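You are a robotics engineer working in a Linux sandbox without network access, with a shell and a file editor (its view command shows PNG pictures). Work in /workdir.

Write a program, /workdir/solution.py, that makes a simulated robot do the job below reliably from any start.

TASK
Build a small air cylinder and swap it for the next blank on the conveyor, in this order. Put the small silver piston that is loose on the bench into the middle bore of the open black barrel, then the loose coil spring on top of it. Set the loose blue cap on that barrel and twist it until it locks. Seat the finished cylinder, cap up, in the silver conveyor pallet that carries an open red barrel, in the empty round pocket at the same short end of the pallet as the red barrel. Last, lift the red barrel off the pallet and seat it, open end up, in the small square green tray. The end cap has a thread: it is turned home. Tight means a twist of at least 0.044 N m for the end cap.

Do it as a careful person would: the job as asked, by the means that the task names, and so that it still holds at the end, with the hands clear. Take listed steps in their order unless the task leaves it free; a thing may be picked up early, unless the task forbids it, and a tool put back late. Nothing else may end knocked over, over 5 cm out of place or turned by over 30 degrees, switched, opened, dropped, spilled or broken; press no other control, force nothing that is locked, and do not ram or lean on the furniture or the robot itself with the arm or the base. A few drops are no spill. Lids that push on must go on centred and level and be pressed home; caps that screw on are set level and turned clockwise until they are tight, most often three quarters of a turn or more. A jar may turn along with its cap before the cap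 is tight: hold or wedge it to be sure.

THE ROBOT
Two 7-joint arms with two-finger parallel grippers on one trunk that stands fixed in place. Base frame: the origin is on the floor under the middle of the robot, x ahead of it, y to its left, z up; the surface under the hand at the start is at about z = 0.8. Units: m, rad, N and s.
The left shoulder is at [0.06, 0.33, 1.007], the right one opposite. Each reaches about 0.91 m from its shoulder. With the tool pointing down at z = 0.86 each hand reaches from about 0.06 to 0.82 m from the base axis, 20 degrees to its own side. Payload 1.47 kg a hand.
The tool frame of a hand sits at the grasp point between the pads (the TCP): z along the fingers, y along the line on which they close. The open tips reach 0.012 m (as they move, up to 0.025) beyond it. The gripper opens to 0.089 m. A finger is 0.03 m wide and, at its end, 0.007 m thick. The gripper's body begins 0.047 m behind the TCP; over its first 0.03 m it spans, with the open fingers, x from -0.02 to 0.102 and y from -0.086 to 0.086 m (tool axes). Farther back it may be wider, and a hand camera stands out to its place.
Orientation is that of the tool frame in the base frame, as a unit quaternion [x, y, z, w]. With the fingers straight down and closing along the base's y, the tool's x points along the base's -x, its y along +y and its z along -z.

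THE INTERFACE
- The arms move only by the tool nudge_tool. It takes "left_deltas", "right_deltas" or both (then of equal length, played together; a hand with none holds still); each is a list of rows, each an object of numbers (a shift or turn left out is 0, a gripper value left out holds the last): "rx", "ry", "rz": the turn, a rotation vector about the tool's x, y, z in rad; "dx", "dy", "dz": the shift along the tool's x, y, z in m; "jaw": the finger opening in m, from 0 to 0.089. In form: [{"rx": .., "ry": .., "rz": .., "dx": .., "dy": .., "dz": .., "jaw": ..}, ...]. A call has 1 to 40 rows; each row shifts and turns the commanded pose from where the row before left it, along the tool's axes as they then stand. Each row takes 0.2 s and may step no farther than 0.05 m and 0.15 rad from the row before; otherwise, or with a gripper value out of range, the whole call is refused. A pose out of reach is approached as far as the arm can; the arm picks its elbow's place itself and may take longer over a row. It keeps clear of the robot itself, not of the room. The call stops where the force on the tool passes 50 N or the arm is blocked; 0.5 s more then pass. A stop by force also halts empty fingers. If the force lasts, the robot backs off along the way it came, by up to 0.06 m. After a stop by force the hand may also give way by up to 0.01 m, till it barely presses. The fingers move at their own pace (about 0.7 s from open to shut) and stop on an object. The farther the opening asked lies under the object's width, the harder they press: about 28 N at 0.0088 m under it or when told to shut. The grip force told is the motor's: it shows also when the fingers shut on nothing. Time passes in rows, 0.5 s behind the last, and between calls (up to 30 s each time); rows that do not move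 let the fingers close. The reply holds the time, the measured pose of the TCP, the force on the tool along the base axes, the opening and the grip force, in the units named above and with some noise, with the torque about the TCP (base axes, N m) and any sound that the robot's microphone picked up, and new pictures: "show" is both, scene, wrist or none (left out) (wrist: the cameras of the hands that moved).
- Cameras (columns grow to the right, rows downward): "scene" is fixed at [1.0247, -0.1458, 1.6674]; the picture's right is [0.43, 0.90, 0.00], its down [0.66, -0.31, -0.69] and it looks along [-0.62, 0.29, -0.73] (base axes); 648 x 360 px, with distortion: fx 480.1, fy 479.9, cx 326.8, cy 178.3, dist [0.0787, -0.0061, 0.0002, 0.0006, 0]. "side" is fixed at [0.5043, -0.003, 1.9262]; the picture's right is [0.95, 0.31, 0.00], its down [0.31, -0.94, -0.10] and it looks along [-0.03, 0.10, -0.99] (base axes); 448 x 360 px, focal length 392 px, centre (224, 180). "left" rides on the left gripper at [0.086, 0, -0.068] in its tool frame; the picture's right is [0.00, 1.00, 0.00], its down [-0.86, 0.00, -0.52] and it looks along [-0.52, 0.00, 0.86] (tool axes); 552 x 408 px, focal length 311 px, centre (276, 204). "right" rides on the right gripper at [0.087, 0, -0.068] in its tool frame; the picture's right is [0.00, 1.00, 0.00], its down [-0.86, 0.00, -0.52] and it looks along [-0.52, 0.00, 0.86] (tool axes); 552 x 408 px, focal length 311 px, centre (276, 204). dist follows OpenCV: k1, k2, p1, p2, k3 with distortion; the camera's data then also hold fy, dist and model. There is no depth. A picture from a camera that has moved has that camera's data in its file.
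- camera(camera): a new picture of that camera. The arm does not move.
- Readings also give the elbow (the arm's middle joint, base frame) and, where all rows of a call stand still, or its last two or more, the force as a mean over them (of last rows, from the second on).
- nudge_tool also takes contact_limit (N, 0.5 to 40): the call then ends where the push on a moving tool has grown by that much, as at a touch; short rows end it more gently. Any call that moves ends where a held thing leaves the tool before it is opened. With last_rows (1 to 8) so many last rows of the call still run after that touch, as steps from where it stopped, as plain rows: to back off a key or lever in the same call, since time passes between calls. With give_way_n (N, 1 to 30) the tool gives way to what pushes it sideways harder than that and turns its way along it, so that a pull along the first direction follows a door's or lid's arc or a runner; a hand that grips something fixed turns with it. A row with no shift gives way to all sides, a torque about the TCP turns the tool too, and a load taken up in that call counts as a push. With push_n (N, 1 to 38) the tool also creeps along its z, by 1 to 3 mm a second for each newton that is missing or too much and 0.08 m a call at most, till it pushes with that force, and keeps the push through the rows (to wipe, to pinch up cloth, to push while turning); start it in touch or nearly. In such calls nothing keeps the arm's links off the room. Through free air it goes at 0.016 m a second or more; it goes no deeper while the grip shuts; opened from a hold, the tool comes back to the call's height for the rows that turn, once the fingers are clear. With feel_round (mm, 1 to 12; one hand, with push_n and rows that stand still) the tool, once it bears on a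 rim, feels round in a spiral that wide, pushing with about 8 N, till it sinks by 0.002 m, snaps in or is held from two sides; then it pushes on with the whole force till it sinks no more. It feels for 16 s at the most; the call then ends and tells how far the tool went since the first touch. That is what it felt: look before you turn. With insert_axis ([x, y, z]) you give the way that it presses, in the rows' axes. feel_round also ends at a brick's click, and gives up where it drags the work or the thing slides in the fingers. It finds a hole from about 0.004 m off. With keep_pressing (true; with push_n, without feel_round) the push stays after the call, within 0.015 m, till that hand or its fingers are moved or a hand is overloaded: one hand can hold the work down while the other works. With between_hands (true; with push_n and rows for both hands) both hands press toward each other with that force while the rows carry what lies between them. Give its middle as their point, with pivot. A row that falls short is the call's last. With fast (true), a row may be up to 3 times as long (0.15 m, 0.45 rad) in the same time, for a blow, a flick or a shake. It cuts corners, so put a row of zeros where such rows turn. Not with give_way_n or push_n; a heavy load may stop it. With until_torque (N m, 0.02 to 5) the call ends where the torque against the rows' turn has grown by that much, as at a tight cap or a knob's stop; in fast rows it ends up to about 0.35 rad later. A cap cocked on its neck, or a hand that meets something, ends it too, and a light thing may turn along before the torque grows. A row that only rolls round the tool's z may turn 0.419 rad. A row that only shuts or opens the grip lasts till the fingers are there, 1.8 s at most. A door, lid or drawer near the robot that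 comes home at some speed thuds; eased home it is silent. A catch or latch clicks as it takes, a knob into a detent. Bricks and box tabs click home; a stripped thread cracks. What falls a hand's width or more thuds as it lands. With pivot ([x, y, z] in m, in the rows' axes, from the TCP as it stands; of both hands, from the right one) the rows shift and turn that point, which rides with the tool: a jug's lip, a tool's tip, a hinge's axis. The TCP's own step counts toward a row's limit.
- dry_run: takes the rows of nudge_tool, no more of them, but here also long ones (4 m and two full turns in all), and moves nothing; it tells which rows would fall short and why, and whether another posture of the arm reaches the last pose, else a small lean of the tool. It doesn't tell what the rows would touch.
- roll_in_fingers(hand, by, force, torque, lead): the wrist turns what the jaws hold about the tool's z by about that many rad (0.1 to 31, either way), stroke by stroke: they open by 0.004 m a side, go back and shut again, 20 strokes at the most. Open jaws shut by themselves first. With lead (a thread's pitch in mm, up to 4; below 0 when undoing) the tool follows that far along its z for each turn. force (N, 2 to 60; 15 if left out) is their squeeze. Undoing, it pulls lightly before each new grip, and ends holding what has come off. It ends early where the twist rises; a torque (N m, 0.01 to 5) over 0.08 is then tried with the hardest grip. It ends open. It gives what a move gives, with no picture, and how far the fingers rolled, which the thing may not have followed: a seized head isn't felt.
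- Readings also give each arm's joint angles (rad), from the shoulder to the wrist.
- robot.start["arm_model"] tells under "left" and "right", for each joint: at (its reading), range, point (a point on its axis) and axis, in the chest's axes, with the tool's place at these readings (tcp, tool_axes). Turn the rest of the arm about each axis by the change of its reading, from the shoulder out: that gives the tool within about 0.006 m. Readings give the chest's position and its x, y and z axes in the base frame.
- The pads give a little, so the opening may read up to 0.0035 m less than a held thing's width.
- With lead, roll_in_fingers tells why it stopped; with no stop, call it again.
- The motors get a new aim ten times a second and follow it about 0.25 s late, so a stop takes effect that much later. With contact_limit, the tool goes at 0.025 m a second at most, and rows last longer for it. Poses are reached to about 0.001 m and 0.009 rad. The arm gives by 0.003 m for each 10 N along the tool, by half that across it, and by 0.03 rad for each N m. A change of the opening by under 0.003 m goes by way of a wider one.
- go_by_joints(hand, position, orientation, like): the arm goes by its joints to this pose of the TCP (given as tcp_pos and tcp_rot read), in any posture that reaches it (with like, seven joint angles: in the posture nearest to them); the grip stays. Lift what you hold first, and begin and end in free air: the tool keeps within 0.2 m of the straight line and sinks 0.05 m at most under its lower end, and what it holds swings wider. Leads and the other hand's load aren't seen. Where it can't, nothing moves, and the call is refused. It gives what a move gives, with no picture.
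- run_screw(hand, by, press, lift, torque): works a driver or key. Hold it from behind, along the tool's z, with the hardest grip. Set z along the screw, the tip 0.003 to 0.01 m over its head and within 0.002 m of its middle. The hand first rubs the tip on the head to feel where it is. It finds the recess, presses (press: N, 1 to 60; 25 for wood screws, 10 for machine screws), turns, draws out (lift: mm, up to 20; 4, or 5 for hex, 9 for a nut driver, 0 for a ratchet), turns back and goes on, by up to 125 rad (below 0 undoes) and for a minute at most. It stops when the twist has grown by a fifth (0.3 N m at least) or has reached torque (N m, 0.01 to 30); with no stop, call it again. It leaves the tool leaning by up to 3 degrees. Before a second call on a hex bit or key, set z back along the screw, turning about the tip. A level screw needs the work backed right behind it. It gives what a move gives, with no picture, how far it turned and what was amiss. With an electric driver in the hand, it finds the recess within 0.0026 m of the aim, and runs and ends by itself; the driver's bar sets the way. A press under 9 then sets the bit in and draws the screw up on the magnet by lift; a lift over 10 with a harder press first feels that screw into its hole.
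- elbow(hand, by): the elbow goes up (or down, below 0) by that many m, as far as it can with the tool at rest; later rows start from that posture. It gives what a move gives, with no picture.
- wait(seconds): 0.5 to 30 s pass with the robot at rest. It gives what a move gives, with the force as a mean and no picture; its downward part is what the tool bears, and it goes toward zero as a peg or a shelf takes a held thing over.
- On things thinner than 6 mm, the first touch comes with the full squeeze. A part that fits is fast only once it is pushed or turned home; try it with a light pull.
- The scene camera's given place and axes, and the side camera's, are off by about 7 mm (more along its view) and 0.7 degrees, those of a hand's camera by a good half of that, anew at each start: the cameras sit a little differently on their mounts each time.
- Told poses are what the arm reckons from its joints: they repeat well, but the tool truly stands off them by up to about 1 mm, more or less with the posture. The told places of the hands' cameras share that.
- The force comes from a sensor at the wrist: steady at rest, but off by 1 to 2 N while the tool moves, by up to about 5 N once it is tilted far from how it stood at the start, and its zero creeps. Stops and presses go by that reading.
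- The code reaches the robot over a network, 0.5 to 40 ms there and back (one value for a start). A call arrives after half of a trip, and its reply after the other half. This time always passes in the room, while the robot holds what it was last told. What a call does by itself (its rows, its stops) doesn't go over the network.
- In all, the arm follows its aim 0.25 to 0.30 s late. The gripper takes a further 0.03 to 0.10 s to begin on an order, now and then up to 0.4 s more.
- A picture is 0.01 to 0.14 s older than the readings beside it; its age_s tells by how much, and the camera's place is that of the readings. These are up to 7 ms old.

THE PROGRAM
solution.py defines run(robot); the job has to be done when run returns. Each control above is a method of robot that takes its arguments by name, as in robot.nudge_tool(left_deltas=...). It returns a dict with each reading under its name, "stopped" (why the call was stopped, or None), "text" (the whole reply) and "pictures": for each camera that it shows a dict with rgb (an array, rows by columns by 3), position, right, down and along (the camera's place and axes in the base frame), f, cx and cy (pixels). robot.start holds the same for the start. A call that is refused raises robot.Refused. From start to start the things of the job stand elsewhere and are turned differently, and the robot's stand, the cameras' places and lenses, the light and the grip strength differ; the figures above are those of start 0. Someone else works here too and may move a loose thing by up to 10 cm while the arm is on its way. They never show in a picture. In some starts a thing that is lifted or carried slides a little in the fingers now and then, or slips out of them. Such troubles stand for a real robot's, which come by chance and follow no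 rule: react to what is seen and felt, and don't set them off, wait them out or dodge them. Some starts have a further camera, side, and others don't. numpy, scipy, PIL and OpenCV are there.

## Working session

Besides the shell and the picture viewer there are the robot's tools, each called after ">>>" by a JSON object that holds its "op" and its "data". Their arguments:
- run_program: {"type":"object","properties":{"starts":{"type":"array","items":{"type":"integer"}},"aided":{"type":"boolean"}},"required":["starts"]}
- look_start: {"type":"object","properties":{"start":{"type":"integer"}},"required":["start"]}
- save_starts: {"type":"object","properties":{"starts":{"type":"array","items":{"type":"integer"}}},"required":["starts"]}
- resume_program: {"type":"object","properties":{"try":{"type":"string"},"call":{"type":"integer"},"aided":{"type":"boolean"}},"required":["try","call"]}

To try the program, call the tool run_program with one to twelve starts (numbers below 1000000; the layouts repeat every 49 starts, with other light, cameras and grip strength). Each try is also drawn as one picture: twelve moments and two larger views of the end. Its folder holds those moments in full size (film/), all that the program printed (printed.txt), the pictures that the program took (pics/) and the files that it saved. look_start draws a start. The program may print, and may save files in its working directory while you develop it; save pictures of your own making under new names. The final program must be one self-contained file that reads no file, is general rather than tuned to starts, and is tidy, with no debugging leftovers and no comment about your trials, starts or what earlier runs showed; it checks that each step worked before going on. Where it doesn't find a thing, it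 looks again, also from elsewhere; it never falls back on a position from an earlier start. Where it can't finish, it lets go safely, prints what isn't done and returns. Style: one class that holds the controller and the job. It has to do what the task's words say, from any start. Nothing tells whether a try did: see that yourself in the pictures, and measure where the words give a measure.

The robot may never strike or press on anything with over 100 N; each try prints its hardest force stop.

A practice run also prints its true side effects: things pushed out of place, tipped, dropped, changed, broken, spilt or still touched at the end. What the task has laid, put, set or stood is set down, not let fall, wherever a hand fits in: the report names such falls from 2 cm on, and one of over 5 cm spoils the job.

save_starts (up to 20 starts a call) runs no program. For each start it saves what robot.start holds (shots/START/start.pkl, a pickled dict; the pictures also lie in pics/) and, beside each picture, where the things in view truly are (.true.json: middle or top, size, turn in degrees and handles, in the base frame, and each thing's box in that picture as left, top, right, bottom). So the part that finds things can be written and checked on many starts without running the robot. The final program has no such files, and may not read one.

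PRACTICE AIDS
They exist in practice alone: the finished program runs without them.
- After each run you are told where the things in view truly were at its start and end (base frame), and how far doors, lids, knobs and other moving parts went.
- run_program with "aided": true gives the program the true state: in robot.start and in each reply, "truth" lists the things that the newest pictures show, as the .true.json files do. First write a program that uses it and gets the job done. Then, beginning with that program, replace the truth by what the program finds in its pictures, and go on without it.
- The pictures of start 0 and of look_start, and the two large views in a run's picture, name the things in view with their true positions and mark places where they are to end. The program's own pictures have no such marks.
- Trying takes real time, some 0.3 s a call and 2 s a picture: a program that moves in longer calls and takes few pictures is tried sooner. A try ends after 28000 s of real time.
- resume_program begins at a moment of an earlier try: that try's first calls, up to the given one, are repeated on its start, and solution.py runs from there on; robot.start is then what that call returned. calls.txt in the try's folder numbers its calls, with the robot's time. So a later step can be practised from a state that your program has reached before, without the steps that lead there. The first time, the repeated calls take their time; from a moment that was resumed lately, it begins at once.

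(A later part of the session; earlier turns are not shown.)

>>> {"op": "run_program", "data": {"starts": [0,1,3,4,5,6,7,8], "aided": true}}

```text
start 0: the program ran to its end; ended at 306 s after 215 calls; force stops 0; side effects: none; picture: runs/019_start0/film.png
truly, at the start (base frame, m): small piston middle [0.444, -0.192, 0.811], turned 26.0 degrees; barrel black top [0.367, -0.074, 0.802], turned -153.0 degrees; coil spring middle [0.277, -0.046, 0.808], turned -3.0 degrees; narrow-bore barrel middle [0.367, -0.074, 0.812], turned -116.0 degrees; pallet 07 front left pocket top [0.711, 0.274, 0.965], turned -90.0 degrees; wide-bore barrel middle [0.711, 0.208, 0.977], turned -80.0 degrees; green sample tray top [0.518, -0.033, 0.804], turned 141.0 degrees; end cap middle [0.319, -0.2, 0.804], turned -90.0 degrees; relay module middle [0.489, -0.125, 0.821], turned -78.0 degrees; green sample tray middle [0.518, -0.033, 0.805], turned 141.0 degrees
truly, at the end (base frame, m): barrel black top [0.711, 0.274, 0.967], turned -115.0 degrees; narrow-bore barrel middle [0.711, 0.274, 0.977], turned -78.0 degrees; pallet 07 front left pocket top [0.711, 0.274, 0.965], turned -90.0 degrees; wide-bore barrel middle [0.518, -0.032, 0.816], turned -78.0 degrees; green sample tray top [0.518, -0.033, 0.804], turned 141.0 degrees
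truly, parts that move: left data plug front screw turns from 0 (shut) to 720 (open) degrees: 0 at the start, 0 to 0 on the way, 0 at the end; breaker box door turns from 0 (shut) to 100 (open) degrees: 0 at the start, 0 to 0 on the way, 0 at the end; circuit breaker turns from 0 (shut) to 50 (open) degrees: 50 at the start, 50 to 50 on the way, 50 at the end; belt start button slides from 0 (shut) to 3 (open) mm: -0 at the start, -0 to -0 on the way, -0 at the end; right data plug front screw turns from 0 (shut) to 720 (open) degrees: 0 at the start, 0 to 0 on the way, 0 at the end; main switch turns from 0 (shut) to 90 (open) degrees: 90 at the start, 90 to 90 on the way, 90 at the end; belt stop button slides from 0 (shut) to 3 (open) mm: -0 at the start, -0 to -0 on the way, -0 at the end; right data plug back screw turns from 0 (shut) to 720 (open) degrees: 0 at the start, 0 to 0 on the way, 0 at the end
Trouble: that is the spring, not the piston.
Trouble: the piston is not where it was seen.
The job is done.

start 1: the program ran to its end; ended at 299 s after 214 calls; force stops 0; side effects: none; picture: runs/019_start1/film.png
truly, at the start (base frame, m): small piston middle [0.299, -0.091, 0.811], turned 175.0 degrees; barrel black top [0.435, -0.058, 0.802], turned -64.0 degrees; coil spring middle [0.398, -0.296, 0.808], turned -66.0 degrees; narrow-bore barrel middle [0.435, -0.058, 0.812], turned -27.0 degrees; pallet 07 front left pocket top [0.711, 0.224, 0.965], turned -90.0 degrees; wide-bore barrel middle [0.711, 0.158, 0.977], turned -80.0 degrees; green sample tray top [0.573, 0.002, 0.804], turned -173.0 degrees
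truly, at the end (base frame, m): small piston middle [0.711, 0.224, 0.978], turned -169.0 degrees; barrel black top [0.711, 0.224, 0.967], turned -32.0 degrees; coil spring middle [0.712, 0.224, 0.98], turned 84.0 degrees; narrow-bore barrel middle [0.711, 0.224, 0.977], turned 5.0 degrees; pallet 07 front left pocket top [0.711, 0.224, 0.965], turned -90.0 degrees; wide-bore barrel middle [0.573, 0.002, 0.816], turned -98.0 degrees; green sample tray top [0.573, 0.002, 0.804], turned -173.0 degrees
truly, parts that move: left data plug back screw turns from 0 (shut) to 720 (open) degrees: 0 at the start, 0 to 0 on the way, 0 at the end; breaker box door turns from 0 (shut) to 100 (open) degrees: 0 at the start, 0 to 0 on the way, 0 at the end; left data plug front screw turns from 0 (shut) to 720 (open) degrees: 0 at the start, 0 to 0 on the way, 0 at the end; circuit breaker turns from 0 (shut) to 50 (open) degrees: 50 at the start, 50 to 50 on the way, 50 at the end; belt start button slides from 0 (shut) to 3 (open) mm: -0 at the start, -0 to -0 on the way, -0 at the end; belt stop button slides from 0 (shut) to 3 (open) mm: -0 at the start, -0 to -0 on the way, -0 at the end; main switch turns from 0 (shut) to 90 (open) degrees: 90 at the start, 90 to 90 on the way, 90 at the end; right data plug front screw turns from 0 (shut) to 720 (open) degrees: 0 at the start, 0 to 0 on the way, 0 at the end
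The job is done.

start 3: the program ran to its end; ended at 307 s after 212 calls; force stops 0; side effects: none; picture: runs/019_start3/film.png
truly, at the start (base frame, m): small piston middle [0.535, -0.057, 0.811], turned -7.0 degrees; barrel black top [0.425, 0.002, 0.802], turned -27.0 degrees; coil spring middle [0.373, 0.028, 0.808], turned -106.0 degrees; narrow-bore barrel middle [0.425, 0.002, 0.812], turned 10.0 degrees; pallet 07 front left pocket top [0.761, 0.274, 0.965], turned -90.0 degrees; wide-bore barrel middle [0.761, 0.208, 0.977], turned -80.0 degrees; green sample tray top [0.631, -0.143, 0.804], turned -57.0 degrees; end cap middle [0.48, -0.111, 0.804], turned -90.0 degrees
truly, at the end (base frame, m): small piston middle [0.762, 0.274, 0.978], turned 110.0 degrees; barrel black top [0.761, 0.275, 0.967], turned 4.0 degrees; narrow-bore barrel middle [0.761, 0.275, 0.977], turned 41.0 degrees; pallet 07 front left pocket top [0.761, 0.274, 0.965], turned -90.0 degrees; wide-bore barrel middle [0.631, -0.143, 0.816], turned -110.0 degrees; green sample tray top [0.631, -0.143, 0.804], turned -57.0 degrees; cap feed button middle [0.605, -0.541, 0.854], slid to -0.0 (shut 0.0, open 0.003)
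truly, parts that move: cap feed button slides from 0 (shut) to 3 (open) mm: -0 at the start, -0 to -0 on the way, -0 at the end; spring feed button slides from 0 (shut) to 3 (open) mm: -0 at the start, -0 to -0 on the way, -0 at the end; left data plug front screw turns from 0 (shut) to 720 (open) degrees: 0 at the start, 0 to 0 on the way, 0 at the end; breaker box door turns from 0 (shut) to 100 (open) degrees: 0 at the start, 0 to 0 on the way, 0 at the end; circuit breaker turns from 0 (shut) to 50 (open) degrees: 50 at the start, 50 to 50 on the way, 50 at the end; belt start button slides from 0 (shut) to 3 (open) mm: -0 at the start, -0 to -0 on the way, -0 at the end; main switch turns from 0 (shut) to 90 (open) degrees: 90 at the start, 90 to 90 on the way, 90 at the end; belt stop button slides from 0 (shut) to 3 (open) mm: -0 at the start, -0 to -0 on the way, -0 at the end
Trouble: that is the spring, not the piston.
Trouble: the piston is not where it was seen.
The job is done.

start 4: the program ran to its end; ended at 703 s after 438 calls; force stops 0; side effects: none; picture: runs/019_start4/film.png
truly, at the start (base frame, m): small piston middle [0.259, -0.201, 0.811], turned 147.0 degrees; barrel black top [0.498, -0.182, 0.802], turned -115.0 degrees; coil spring middle [0.319, -0.31, 0.808], turned 136.0 degrees; narrow-bore barrel middle [0.498, -0.182, 0.812], turned -78.0 degrees; pallet 07 front left pocket top [0.711, 0.274, 0.965], turned -90.0 degrees; wide-bore barrel middle [0.711, 0.208, 0.977], turned -80.0 degrees; green sample tray top [0.571, -0.031, 0.804], turned -177.0 degrees; end cap middle [0.347, -0.2, 0.804], turned -90.0 degrees; relay module middle [0.517, -0.125, 0.821], turned -78.0 degrees; green sample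 tray middle [0.571, -0.031, 0.805], turned -177.0 degrees
truly, at the end (base frame, m): small piston middle [0.497, -0.182, 0.813], turned -100.0 degrees; barrel black top [0.497, -0.182, 0.802], turned -115.0 degrees; narrow-bore barrel middle [0.497, -0.182, 0.812], turned -78.0 degrees; pallet 07 front left pocket top [0.711, 0.274, 0.965], turned -90.0 degrees; wide-bore barrel middle [0.711, 0.208, 0.977], turned -80.0 degrees; green sample tray top [0.571, -0.031, 0.804], turned -177.0 degrees; belt stop button middle [0.555, -0.493, 0.854], slid to -0.0 (shut 0.0, open 0.003); belt start button middle [0.555, -0.445, 0.854], slid to -0.0 (shut 0.0, open 0.003)
truly, parts that move: left data plug front screw turns from 0 (shut) to 720 (open) degrees: 0 at the start, 0 to 0 on the way, 0 at the end; left data plug back screw turns from 0 (shut) to 720 (open) degrees: 0 at the start, 0 to 0 on the way, 0 at the end; right data plug front screw turns from 0 (shut) to 720 (open) degrees: 0 at the start, 0 to 0 on the way, 0 at the end; belt start button slides from 0 (shut) to 3 (open) mm: -0 at the start, -0 to -0 on the way, -0 at the end; belt stop button slides from 0 (shut) to 3 (open) mm: -0 at the start, -0 to -0 on the way, -0 at the end; main switch turns from 0 (shut) to 90 (open) degrees: 90 at the start, 90 to 90 on the way, 90 at the end; cap feed button slides from 0 (shut) to 3 (open) mm: -0 at the start, -0 to -0 on the way, -0 at the end; circuit breaker turns from 0 (shut) to 50 (open) degrees: 50 at the start, 50 to 50 on the way, 50 at the end
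Trouble: that is the spring, not the piston.
Trouble: the black barrel is not where it was seen.
Trouble: the black barrel is nowhere to be seen.
Trouble: the spring is not where it was seen.
Trouble: the spring is nowhere to be seen.
Trouble: a pose is out of reach.
Trouble: the spring is nowhere to be seen.
Trouble: a pose is out of reach.
Trouble: a pose is out of reach.
Trouble: a pose is out of reach.
Trouble: a pose is out of reach.
Trouble: a pose is out of reach.
Trouble: a pose is out of reach.
Trouble: a pose is out of reach.
Trouble: a pose is out of reach.
Trouble: a pose is out of reach.
Trouble: a pose is out of reach.
Trouble: a pose is out of reach.
Trouble: a pose is out of reach.
Trouble: a pose is out of reach.
Trouble: a pose is out of reach.
Not done: putting the spring on the piston; setting the cap on the barrel; tightening the cap; seating the cylinder in the pallet; seating the red barrel in the tray.

start 5: the program ran to its end; ended at 331 s after 234 calls; force stops 0; side effects: none; picture: runs/019_start5/film.png
truly, at the start (base frame, m): small piston middle [0.338, -0.231, 0.811], turned 13.0 degrees; barrel black top [0.489, -0.155, 0.802], turned -8.0 degrees; coil spring middle [0.449, -0.092, 0.808], turned 61.0 degrees; narrow-bore barrel middle [0.489, -0.155, 0.812], turned 29.0 degrees; pallet 07 front left pocket top [0.711, 0.224, 0.965], turned -90.0 degrees; wide-bore barrel middle [0.711, 0.158, 0.977], turned -80.0 degrees; green sample tray top [0.545, -0.073, 0.804], turned 38.0 degrees; end cap middle [0.397, -0.25, 0.804], turned -90.0 degrees; relay module middle [0.567, -0.175, 0.821], turned -78.0 degrees
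truly, at the end (base frame, m): small piston middle [0.71, 0.224, 0.978], turned 111.0 degrees; barrel black top [0.711, 0.224, 0.967], turned 53.0 degrees; narrow-bore barrel middle [0.711, 0.224, 0.977], turned 90.0 degrees; pallet 07 front left pocket top [0.711, 0.224, 0.965], turned -90.0 degrees; wide-bore barrel middle [0.546, -0.073, 0.816], turned -105.0 degrees; green sample tray top [0.545, -0.073, 0.804], turned 38.0 degrees; belt stop button middle [0.555, -0.543, 0.854], slid to -0.0 (shut 0.0, open 0.003); cap feed button middle [0.555, -0.591, 0.854], slid to -0.0 (shut 0.0, open 0.003); belt start button middle [0.555, -0.495, 0.854], slid to -0.0 (shut 0.0, open 0.003); spring feed button middle [0.555, -0.639, 0.854], slid to -0.0 (shut 0.0, open 0.003)
truly, parts that move: left data plug front screw turns from 0 (shut) to 720 (open) degrees: 0 at the start, 0 to 0 on the way, 0 at the end; right data plug front screw turns from 0 (shut) to 720 (open) degrees: 0 at the start, 0 to 0 on the way, 0 at the end; breaker box door turns from 0 (shut) to 100 (open) degrees: 0 at the start, 0 to 0 on the way, 0 at the end; belt start button slides from 0 (shut) to 3 (open) mm: -0 at the start, -0 to -0 on the way, -0 at the end; right data plug back screw turns from 0 (shut) to 720 (open) degrees: 0 at the start, 0 to 0 on the way, 0 at the end; main switch turns from 0 (shut) to 90 (open) degrees: 90 at the start, 90 to 90 on the way, 90 at the end; belt stop button slides from 0 (shut) to 3 (open) mm: -0 at the start, -0 to -0 on the way, -0 at the end; cap feed button slides from 0 (shut) to 3 (open) mm: -0 at the start, -0 to -0 on the way, -0 at the end
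Trouble: that is the spring, not the piston.
The job is done.

start 6: the program ran to its end; ended at 424 s after 307 calls; force stops 0; side effects: none; picture: runs/019_start6/film.png
truly, at the start (base frame, m): small piston middle [0.459, 0.087, 0.811], turned -99.0 degrees; barrel black top [0.358, 0.276, 0.802], turned -148.0 degrees; coil spring middle [0.447, 0.144, 0.808], turned -101.0 degrees; narrow-bore barrel middle [0.358, 0.276, 0.812], turned -111.0 degrees; pallet 07 front left pocket top [0.344, 0.732, 0.965], turned -45.0 degrees; wide-bore barrel middle [0.391, 0.685, 0.977], turned -35.0 degrees; green sample tray top [0.401, 0.479, 0.804], turned -108.0 degrees; green sample tray middle [0.401, 0.479, 0.805], turned -108.0 degrees; end cap middle [0.518, 0.235, 0.804], turned -45.0 degrees; left data plug front screw middle [0.515, 0.531, 0.864], turned to 0.0 degrees (shut 0.0, open 720.0)
truly, at the end (base frame, m): small piston middle [0.344, 0.733, 0.978], turned -41.0 degrees; barrel black top [0.344, 0.733, 0.967], turned -117.0 degrees; narrow-bore barrel middle [0.344, 0.733, 0.977], turned -80.0 degrees; pallet 07 front left pocket top [0.344, 0.732, 0.965], turned -45.0 degrees; wide-bore barrel middle [0.401, 0.478, 0.817], turned -118.0 degrees; green sample tray top [0.401, 0.479, 0.804], turned -108.0 degrees; end cap middle [0.344, 0.733, 0.99], turned 39.0 degrees; workpiece pallet middle [0.407, 0.748, 0.951], turned -45.0 degrees; left data plug front screw middle [0.515, 0.531, 0.864], turned to 0.0 degrees (shut 0.0, open 720.0); left data plug back screw middle [0.549, 0.565, 0.864], turned to 0.0 degrees (shut 0.0, open 720.0); left data plug middle [0.532, 0.548, 0.856], turned -45.0 degrees; green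 sample tray middle [0.401, 0.479, 0.805], turned -108.0 degrees
truly, parts that move: left data plug front screw turns from 0 (shut) to 720 (open) degrees: 0 at the start, 0 to 0 on the way, 0 at the end; circuit breaker turns from 0 (shut) to 50 (open) degrees: 50 at the start, 50 to 50 on the way, 50 at the end; breaker box door turns from 0 (shut) to 100 (open) degrees: 0 at the start, 0 to 0 on the way, 0 at the end; left data plug back screw turns from 0 (shut) to 720 (open) degrees: 0 at the start, 0 to 0 on the way, 0 at the end; belt start button slides from 0 (shut) to 3 (open) mm: -0 at the start, -0 to -0 on the way, -0 at the end; belt stop button slides from 0 (shut) to 3 (open) mm: -0 at the start, -0 to -0 on the way, -0 at the end; main switch turns from 0 (shut) to 90 (open) degrees: 90 at the start, 90 to 90 on the way, 90 at the end; cap feed button slides from 0 (shut) to 3 (open) mm: -0 at the start, -0 to -0 on the way, -0 at the end
Trouble: the cylinder did not go into the pocket.
The job is done.

start 7: the program ran to its end; ended at 309 s after 225 calls; force stops 0; side effects: none; picture: runs/019_start7/film.png
truly, at the start (base frame, m): small piston middle [0.422, -0.106, 0.811], turned 101.0 degrees; barrel black top [0.493, -0.2, 0.802], turned 10.0 degrees; coil spring middle [0.317, -0.267, 0.808], turned 28.0 degrees; narrow-bore barrel middle [0.493, -0.2, 0.812], turned 47.0 degrees; pallet 07 front left pocket top [0.761, 0.224, 0.965], turned -90.0 degrees; wide-bore barrel middle [0.761, 0.158, 0.977], turned -80.0 degrees; green sample tray top [0.591, -0.071, 0.804], turned -120.0 degrees
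truly, at the end (base frame, m): barrel black top [0.762, 0.225, 0.967], turned 45.0 degrees; narrow-bore barrel middle [0.762, 0.225, 0.977], turned 82.0 degrees; pallet 07 front left pocket top [0.761, 0.224, 0.965], turned -90.0 degrees; wide-bore barrel middle [0.59, -0.07, 0.816], turned -106.0 degrees; green sample tray top [0.591, -0.071, 0.804], turned -120.0 degrees
truly, parts that move: left data plug back screw turns from 0 (shut) to 720 (open) degrees: 0 at the start, 0 to 0 on the way, 0 at the end; belt start button slides from 0 (shut) to 3 (open) mm: -0 at the start, -0 to -0 on the way, -0 at the end; right data plug front screw turns from 0 (shut) to 720 (open) degrees: 0 at the start, 0 to 0 on the way, 0 at the end; breaker box door turns from 0 (shut) to 100 (open) degrees: 0 at the start, 0 to 0 on the way, 0 at the end; left data plug front screw turns from 0 (shut) to 720 (open) degrees: 0 at the start, 0 to 0 on the way, 0 at the end; spring feed button slides from 0 (shut) to 3 (open) mm: -0 at the start, -0 to -0 on the way, -0 at the end; main switch turns from 0 (shut) to 90 (open) degrees: 90 at the start, 90 to 90 on the way, 90 at the end; circuit breaker turns from 0 (shut) to 50 (open) degrees: 50 at the start, 50 to 50 on the way, 50 at the end
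The job is done.

start 8: the program ran to its end; ended at 587 s after 395 calls; force stops 1, the hardest at 58 N; side effects: estop was changed; picture: runs/019_start8/film.png
truly, at the start (base frame, m): small piston middle [0.306, -0.026, 0.811], turned -151.0 degrees; barrel black top [0.454, -0.137, 0.802], turned 110.0 degrees; coil spring middle [0.369, -0.075, 0.808], turned -102.0 degrees; narrow-bore barrel middle [0.454, -0.137, 0.812], turned 147.0 degrees; pallet 07 front left pocket top [0.711, 0.274, 0.965], turned -90.0 degrees; wide-bore barrel middle [0.711, 0.208, 0.977], turned -80.0 degrees; green sample tray top [0.544, -0.07, 0.804], turned 129.0 degrees
truly, at the end (base frame, m): small piston middle [0.466, -0.124, 0.813], turned 79.0 degrees; barrel black top [0.466, -0.124, 0.802], turned 95.0 degrees; coil spring middle [0.467, -0.124, 0.815], turned -117.0 degrees; narrow-bore barrel middle [0.466, -0.124, 0.812], turned 132.0 degrees; pallet 07 front left pocket top [0.711, 0.274, 0.965], turned -90.0 degrees; wide-bore barrel middle [0.711, 0.208, 0.977], turned -80.0 degrees; green sample tray top [0.544, -0.07, 0.804], turned 129.0 degrees; belt start button middle [0.555, -0.445, 0.854], slid to -0.0 (shut 0.0, open 0.003)
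truly, parts that move: belt start button slides from 0 (shut) to 3 (open) mm: -0 at the start, -0 to -0 on the way, -0 at the end; right data plug front screw turns from 0 (shut) to 720 (open) degrees: 0 at the start, 0 to 0 on the way, 0 at the end; breaker box door turns from 0 (shut) to 100 (open) degrees: 0 at the start, 0 to 0 on the way, 0 at the end; left data plug front screw turns from 0 (shut) to 720 (open) degrees: 0 at the start, 0 to 0 on the way, 0 at the end; cap feed button slides from 0 (shut) to 3 (open) mm: -0 at the start, -0 to -0 on the way, -0 at the end; belt stop button slides from 0 (shut) to 3 (open) mm: -0 at the start, -0 to -0 on the way, -0 at the end; circuit breaker turns from 0 (shut) to 50 (open) degrees: 50 at the start, 50 to 50 on the way, 50 at the end; belt direction switch turns from 0 (shut) to 90 (open) degrees: 0 at the start, 0 to 0 on the way, 0 at the end
Trouble: that is the spring, not the piston.
Trouble: the piston is not where it was seen.
Trouble: the piston is not where it was seen.
Trouble: the piston is nowhere to be seen.
Trouble: the hand was stopped on its way.
Trouble: the pocket is not where it was seen.
Trouble: the red barrel is not where it was seen.
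Trouble: the red barrel is not where it was seen.
Trouble: a pose is out of reach.
Trouble: a pose is out of reach.
Trouble: a pose is out of reach.
Trouble: a pose is out of reach.
Trouble: a pose is out of reach.
Trouble: a pose is out of reach.
Not done: seating the cylinder in the pallet; seating the red barrel in the tray.
```

```bash
cd /workdir; python dev/brief.py 019
```

```text
019_start0 51 pics mount:0.92,0.92 piston:10.1 bore:1.29,0.89 spring:22.9,15.7 cap:21.6 twist:50.3,1.72 cylinder:165.0 red:4.1 LOW []
      27.8 PRINT Trouble: that is the spring, not the piston.
      46.0 PRINT Trouble: the piston is not where it was seen.
019_start1 45 pics mount:0.90,0.96 piston:10.9 bore:1.27,0.90 spring:15.6 cap:25.1,24.6,21.9 twist:47.3,0.67 cylinder:164.9 red:4.0 LOW []
019_start3 50 pics mount:0.89,0.90 piston:10.4 bore:1.23,0.82 spring:15.5 cap:22.1 twist:47.0,2.30 cylinder:165.4 red:3.5 LOW []
      31.1 PRINT Trouble: that is the spring, not the piston.
      50.3 PRINT Trouble: the piston is not where it was seen.
019_start4 154 pics mount:0.85 piston:10.9 bore:1.25 spring:15.4 LOW ['piston 0.33']
      29.6 PRINT Trouble: that is the spring, not the piston.
      92.8 look 19 locate<insert<load call 65 slid [-0.  -0.8  2.9] 3
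      109.9 PRINT Trouble: the black barrel is not where it was seen.
      185.3 PRINT Trouble: the black barrel is nowhere to be seen.
      300.9 PRINT Trouble: the spring is not where it was seen.
      438.0 PRINT Trouble: the spring is nowhere to be seen.
      568.3 PRINT Trouble: a pose is out of reach.
      679.3 PRINT Trouble: the spring is nowhere to be seen.
      ***** FAILED
019_start5 49 pics mount:0.87,0.96 piston:9.2 bore:1.25,0.78 spring:15.1 cap:24.3,24.3,24.3,24.3,21.4 twist:47.4,3.08 cylinder:165.1 red:2.8 LOW ['black barrel 0.71']
      27.5 PRINT Trouble: that is the spring, not the piston.
019_start6 55 pics mount:0.96 piston:10.2 bore:1.25,0.88 spring:15.7 cap:24.9,25.1,24.8,25.0,21.8 twist:47.0,2.73 cylinder:171.4,171.9,169.6,172.2,172.1,172.2,0.1,165.1 red:3.9 LOW []
      289.4 look 41 locate<insert<seat call 206 slid [0.4 0.5 1.7] 0
      348.4 PRINT Trouble: the cylinder did not go into the pocket.
019_start7 46 pics mount:0.91,0.96 piston:24.0,9.9 bore:1.27,0.83 spring:15.2 cap:25.4,25.6,22.0 twist:48.2,2.64 cylinder:165.1 red:12.4,6.6 LOW ['piston 0.3']
      288.9 look 43 locate<insert<seat call 211 slid [-3.6  0.5  0.2] 0
019_start8 107 pics mount:0.92,0.95 piston:10.2 bore:1.25,0.90 spring:22.7,14.5 cap:24.7,24.7,24.7,21.5 twist:47.0,1.57 cylinder:-4.2 LOW ['red barrel 0.64']
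      27.8 PRINT Trouble: that is the spring, not the piston.
      47.0 PRINT Trouble: the piston is not where it was seen.
      87.6 PRINT Trouble: the piston is not where it was seen.
      227.5 PRINT Trouble: the piston is nowhere to be seen.
      447.2 msg call 313 right [0.671, -0.6687, 0.8877] F [-13.2, 7.6, 30.9] jaw 0.0896 1.4
      447.2     ['heard: click']
      448.0 STOP call 314 right [0.6715, -0.6692, 0.8876] F [0.6, -0.1, 1.8] jaw 0.0892 1.0 stopped in row 2 (right hand): the force on the tool passed its limit at 58 N (the readings are from after the stop); the commande
      448.0     ['stops so far: 1, the hardest at 58 N']
      ***** FAILED
```

```bash
cd /workdir; echo S8; awk '$1>20 && $1<112' runs/019_start8/say.txt | grep -v "look.*locate"| cut -c1-150; echo ...; awk '$1>222 && $1<245 || $1>385 && $1<470' runs/019_start8/say.txt | cut -c1-170 | head -50; echo S4; awk '$1>88 && $1<135' runs/019_start4/say.txt | cut -c1-170; echo S6;  awk '$1>265 && $1<330' runs/019_start6/say.txt | cut -c1-150
```

```text
S8
  21.3 look 6 calibrate<take_for<load call 16
  21.3 mount [-1.5  1.5  0.2  1.7 -1.9  6.3] [ 0.4543 -0.137   0.8   ] 0.9238
  27.8    located piston None [('piston', 0.23), ('spring', 0.35)]
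  27.8 PRINT Trouble: that is the spring, not the piston.
  29.0    leads piston [[0.306, -0.024, 0.8], [0.368, 0.164, 0.8], [0.513, -0.243, 0.8]] off [-0.1  2. ] tilt 0
  33.0 look 10 overview<search<use_hand_for call 26
  33.0    leads piston [[0.305, -0.028, 0.8]] off [-1.4 -2. ] tilt 0
  47.0    located piston None [('piston', 0.26), ('spring', 0.21)]
  47.0 PRINT Trouble: the piston is not where it was seen.
  47.8    leads piston [[0.586, -0.481, 0.8], [0.368, 0.164, 0.8], [0.513, -0.243, 0.8]] off [ 280.  -455.5] tilt 0
  53.7 look 15 overview<search<use_hand_for call 41
  53.7    leads piston [[0.559, -0.621, 0.8], [0.56, -0.557, 0.8]] off [ 253.3 -595.3] tilt 0
  59.4 look 16 overview<search<use_hand_for call 44
  59.4    leads piston [[0.31, 0.204, 0.8], [0.556, 0.19, 0.8]] off [  3.7 229.9] tilt 0
  62.8 look 17 overview<search<use_hand_for call 46
  62.8    leads piston [[0.536, -0.403, 0.8], [0.637, -0.404, 0.8], [0.54, -0.308, 0.8]] off [ 230.2 -376.8] tilt 0
  65.4 look 18 overview<search<use_hand_for call 48
  65.4    leads piston []
  67.9 look 19 overview<search<use_hand_for call 50
  67.9    leads piston [[0.57, -0.513, 0.8], [0.542, -0.306, 0.8], [0.475, -0.2, 0.8]] off [ 264.3 -487.1] tilt 0
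  71.3 look 20 overview<search<use_hand_for call 52
  71.3    leads piston [[0.532, -0.499, 0.8], [0.311, -0.981, 0.8]] off [ 226.2 -473.5] tilt 0
  73.7 look 21 overview<search<use_hand_for call 54
  73.7    leads piston [[0.539, -0.311, 0.8], [0.622, -0.461, 0.8]] off [ 233.3 -285. ] tilt 0
  87.6    located piston None [('piston', 0.14), ('spring', 0.16)]
  87.6 PRINT Trouble: the piston is not where it was seen.
  88.4    leads piston [[0.536, -0.403, 0.8], [0.532, -0.499, 0.8], [0.637, -0.404, 0.8]] off [ 230.2 -376.8] tilt 0
  91.3 look 26 overview<search<use_hand_for call 68
  91.3    leads piston []
  94.2 look 27 overview<search<use_hand_for call 71
  94.2    leads piston [[0.612, -0.453, 0.8]] off [ 305.7 -426.7] tilt 0
  96.2 look 28 overview<search<use_hand_for call 73
  96.2    leads piston [[0.526, -0.444, 0.8]] off [ 219.7 -418.2] tilt 0
  99.7 look 29 overview<search<use_hand_for call 75
  99.7    leads piston []
 103.4 look 30 overview<search<use_hand_for call 78
 103.4    leads piston [[0.63, -0.496, 0.8], [0.622, -0.513, 0.8]] off [ 323.7 -469.6] tilt 0
 106.8 look 31 overview<search<use_hand_for call 80
 106.8    leads piston [[0.551, -0.618, 0.8], [0.554, -0.556, 0.8]] off [ 244.5 -591.6] tilt 0
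 108.1 look 32 overview<search<use_hand_for call 82
 108.1    leads piston [[0.551, -0.617, 0.8], [0.385, -0.97, 0.8]] off [ 245.5 -591.1] tilt 0
 111.1 look 33 overview<search<use_hand_for call 84
 111.1    leads piston []
...
 224.1 look 59 overview<search<use_hand_for call 150
 224.1    leads piston [[0.326, 0.48, 0.8]] off [ 20.1 506.1] tilt 0
 227.5 look 60 overview<search<use_hand_for call 152
 227.5    leads piston []
 227.5 PRINT Trouble: the piston is nowhere to be seen.
 228.5    leads piston []
 233.2 look 61 overview<search<use_hand_for call 156
 233.2    leads piston [[0.3, -0.03, 0.8]] off [-5.9 -4.1] tilt 0
 234.5 look 62 overview<search<use_hand_for call 158
 234.5    leads piston [[0.303, -0.029, 0.8]] off [-2.6 -2.7] tilt 0
 238.1 look 63 calibrate<take_for<load call 161
 240.8 look 64 calibrate<take_for<load call 164
 244.6 look 65 calibrate<take_for<load call 167
 385.2 look 84 locate<insert<set_cap call 276 slid [-0.3 -0.8 -0.4] 0
 385.2    located black barrel [ 0.4531 -0.1354  0.8   ] [('black barrel', 0.93)] off [ 0.1 -0.4] tilt 0
 385.2    in hand [ 0.2 -0.2 -0. ] 0.9167
 392.1    centred in 3 [0.2 0.1]
 394.0    PECK cap True z 24.7 F [-0.3, -0.4, 1.1] call 283
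 397.1 look 85 locate<insert<set_cap call 287 slid [-0.3 -0.1 -0.7] 1
 397.1    located black barrel [ 0.4531 -0.135   0.8   ] [('black barrel', 0.89)] off [0.1 0. ] tilt 0
 397.1    in hand [0.2 0.  0. ] 0.8194
 401.8    centred in 1 [-0.2 -0.1]
 404.4    PECK cap True z 21.5 F [-0.3, -0.1, 0.7] call 292
 407.0 STEP call 294 right
 410.0 look 86 locate<tighten call 296
 410.0    located cylinder [ 0.4535 -0.1355  0.8   ] [('cylinder', 1.0)] off [ 0.5 -0.5] tilt 0
 415.1    top 0.6364
 422.6    twist 47.096 [ 0.4578 -0.1334  0.8543] [-0.03, 0.01, -0.01]
 424.8    twist 1.5741 [ 0.4608 -0.1318  0.8542] [0.0, 0.03, 0.0]
 425.9 STEP call 302 right
 425.9    leads red barrel []
 432.3 look 87 overview<search<use_hand_for call 305
 432.3    leads red barrel []
 435.1 look 88 overview<search<use_hand_for call 307
 435.1    leads red barrel [[0.664, -0.574, 0.746], [0.733, -0.761, 0.595]] off [ -46.5 -782.4] tilt 0
 441.6 look 89 overview<search<use_hand_for call 310
 441.6    leads red barrel [[0.609, -0.736, 0.815]] off [-101.6 -943.6] tilt 0
 447.2 msg call 313 right [0.671, -0.6687, 0.8877] F [-13.2, 7.6, 30.9] jaw 0.0896 1.4 
 447.2     ['heard: click']
 448.0 STOP call 314 right [0.6715, -0.6692, 0.8876] F [0.6, -0.1, 1.8] jaw 0.0892 1.0 stopped in row 2 (right hand): the force on the tool passed its limit at 58 N (the 
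 448.0     ['stops so far: 1, the hardest at 58 N']
 448.0 PRINT Trouble: the hand was stopped on its way.
 449.8 msg call 315 right [0.6724, -0.6708, 0.9071] F [-0.3, 0.1, -0.1] jaw 0.0887 0.1 
 449.8     ['stops so far: 1, the hardest at 58 N']
 449.8    leads red barrel [[0.609, -0.736, 0.815], [0.733, -0.761, 0.595]] off [-101.6 -943.6] tilt 0
 453.6 msg call 316 right [0.6168, -0.6419, 1.0439] F [-0.3, 0.1, 0.2] jaw 0.0887 0.0 
 453.6     ['stops so far: 1, the hardest at 58 N']
 455.0 msg call 317 right [0.5837, -0.664, 1.0831] F [-0.2, 0.1, -0.2] jaw 0.0887 0.0 
 455.0     ['stops so far: 1, the hardest at 58 N']
 456.1 msg call 318 right [0.5861, -0.6613, 1.0839] F [-0.1, -0.2, 0.1] jaw 0.0887 0.0 
S4
  89.0 PICKED spring call 62 right [0.3183, -0.3089, 0.8658] F [-0.5, -0.3, 0.0] jaw 0.0151 24.8 
  92.8 look 19 locate<insert<load call 65 slid [-0.  -0.8  2.9] 3
  92.8    located black barrel [ 0.4976 -0.182   0.8   ] [('black barrel', 0.76)] off [0.6 1. ] tilt 0
  92.8    in hand [0.9 0.6 0. ] 0.41220015
  97.7    centred in 1 [-0.1  0. ]
 101.2    PECK spring True z 15.4 F [-0.3, -0.5, 0.9] call 70
 105.3 look 20 locate<in_bore<load call 74
 109.9 look 21 overview<miss<locate call 78
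 109.9    located black barrel None [('black barrel', 0.3)]
 109.9 PRINT Trouble: the black barrel is not where it was seen.
 110.8    leads black barrel []
 113.7 look 22 overview<search<use_hand_for call 81
 113.7    leads black barrel []
 116.2 look 23 overview<search<use_hand_for call 83
 116.2    leads black barrel []
 119.4 look 24 overview<search<use_hand_for call 85
 119.4    leads black barrel []
 130.9 look 25 overview<search<use_hand_for call 90
 130.9    leads black barrel []
S6
 265.6 look 39 locate<insert<seat call 184 slid [0.7 0.  1.9] 1
 265.6    located pocket [0.3432 0.7329 0.9647] [('pocket', 0.85)] off [-0.8  0.9] tilt None
 265.6    in hand [ 1.  -0.2 -0. ] 0.75
 273.7    centred in 4 [-0.1 -0.2]
 275.4    PECK cylinder True z 171.4 F [-0.3, 0.3, -0.2] call 192
 278.5 look 40 locate<insert<seat call 196 slid [-0.3  0.5  2.3] 0
 278.5    located pocket [0.3429 0.7332 0.9647] [('pocket', 0.85)] off [-1.1  1.2] tilt None
 278.5    in hand [-0.5  0.  -0. ] 0.7917
 284.3    centred in 2 [-0.   0.1]
 286.2    PECK cylinder True z 171.9 F [-0.3, 0.2, 0.9] call 202
 289.4 look 41 locate<insert<seat call 206 slid [0.4 0.5 1.7] 0
 289.4    located pocket [0.3429 0.7332 0.9647] [('pocket', 0.85)] off [-1.1  1.2] tilt None
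 289.4    in hand [-0.4  0.   0. ] 0.7917
 296.4    centred in 3 [0.1 0.2]
 298.7    PECK cylinder True z 169.6 F [-0.7, 0.5, 0.4] call 213
 301.9 look 42 locate<insert<seat call 217 slid [ 0.9 -0.4  2.6] 0
 301.9    located pocket [0.343  0.7331 0.9647] [('pocket', 0.86)] off [-1.   1.1] tilt None
 301.9    in hand [ 0.7 -0.2 -0. ] 0.7778
 306.6    centred in 1 [-0.1 -0.1]
 308.4    PECK cylinder True z 172.2 F [-0.2, 0.3, 0.4] call 222
 311.6 look 43 locate<insert<seat call 226 slid [-0.1 -0.4  2.2] 0
 311.6    located pocket [0.3432 0.7331 0.9647] [('pocket', 0.88)] off [-0.8  1.1] tilt None
 311.6    in hand [-0.4 -0.1  0. ] 0.7778
 316.3    centred in 1 [0.  0.2]
 318.0    PECK cylinder True z 172.1 F [0.0, 0.2, 0.8] call 231
 321.1 look 44 locate<insert<seat call 235 slid [0.7 0.4 2.4] 0
 321.1    located pocket [0.3429 0.7332 0.9647] [('pocket', 0.85)] off [-1.1  1.2] tilt None
 321.1    in hand [0.1 0.2 0. ] 0.7639
```

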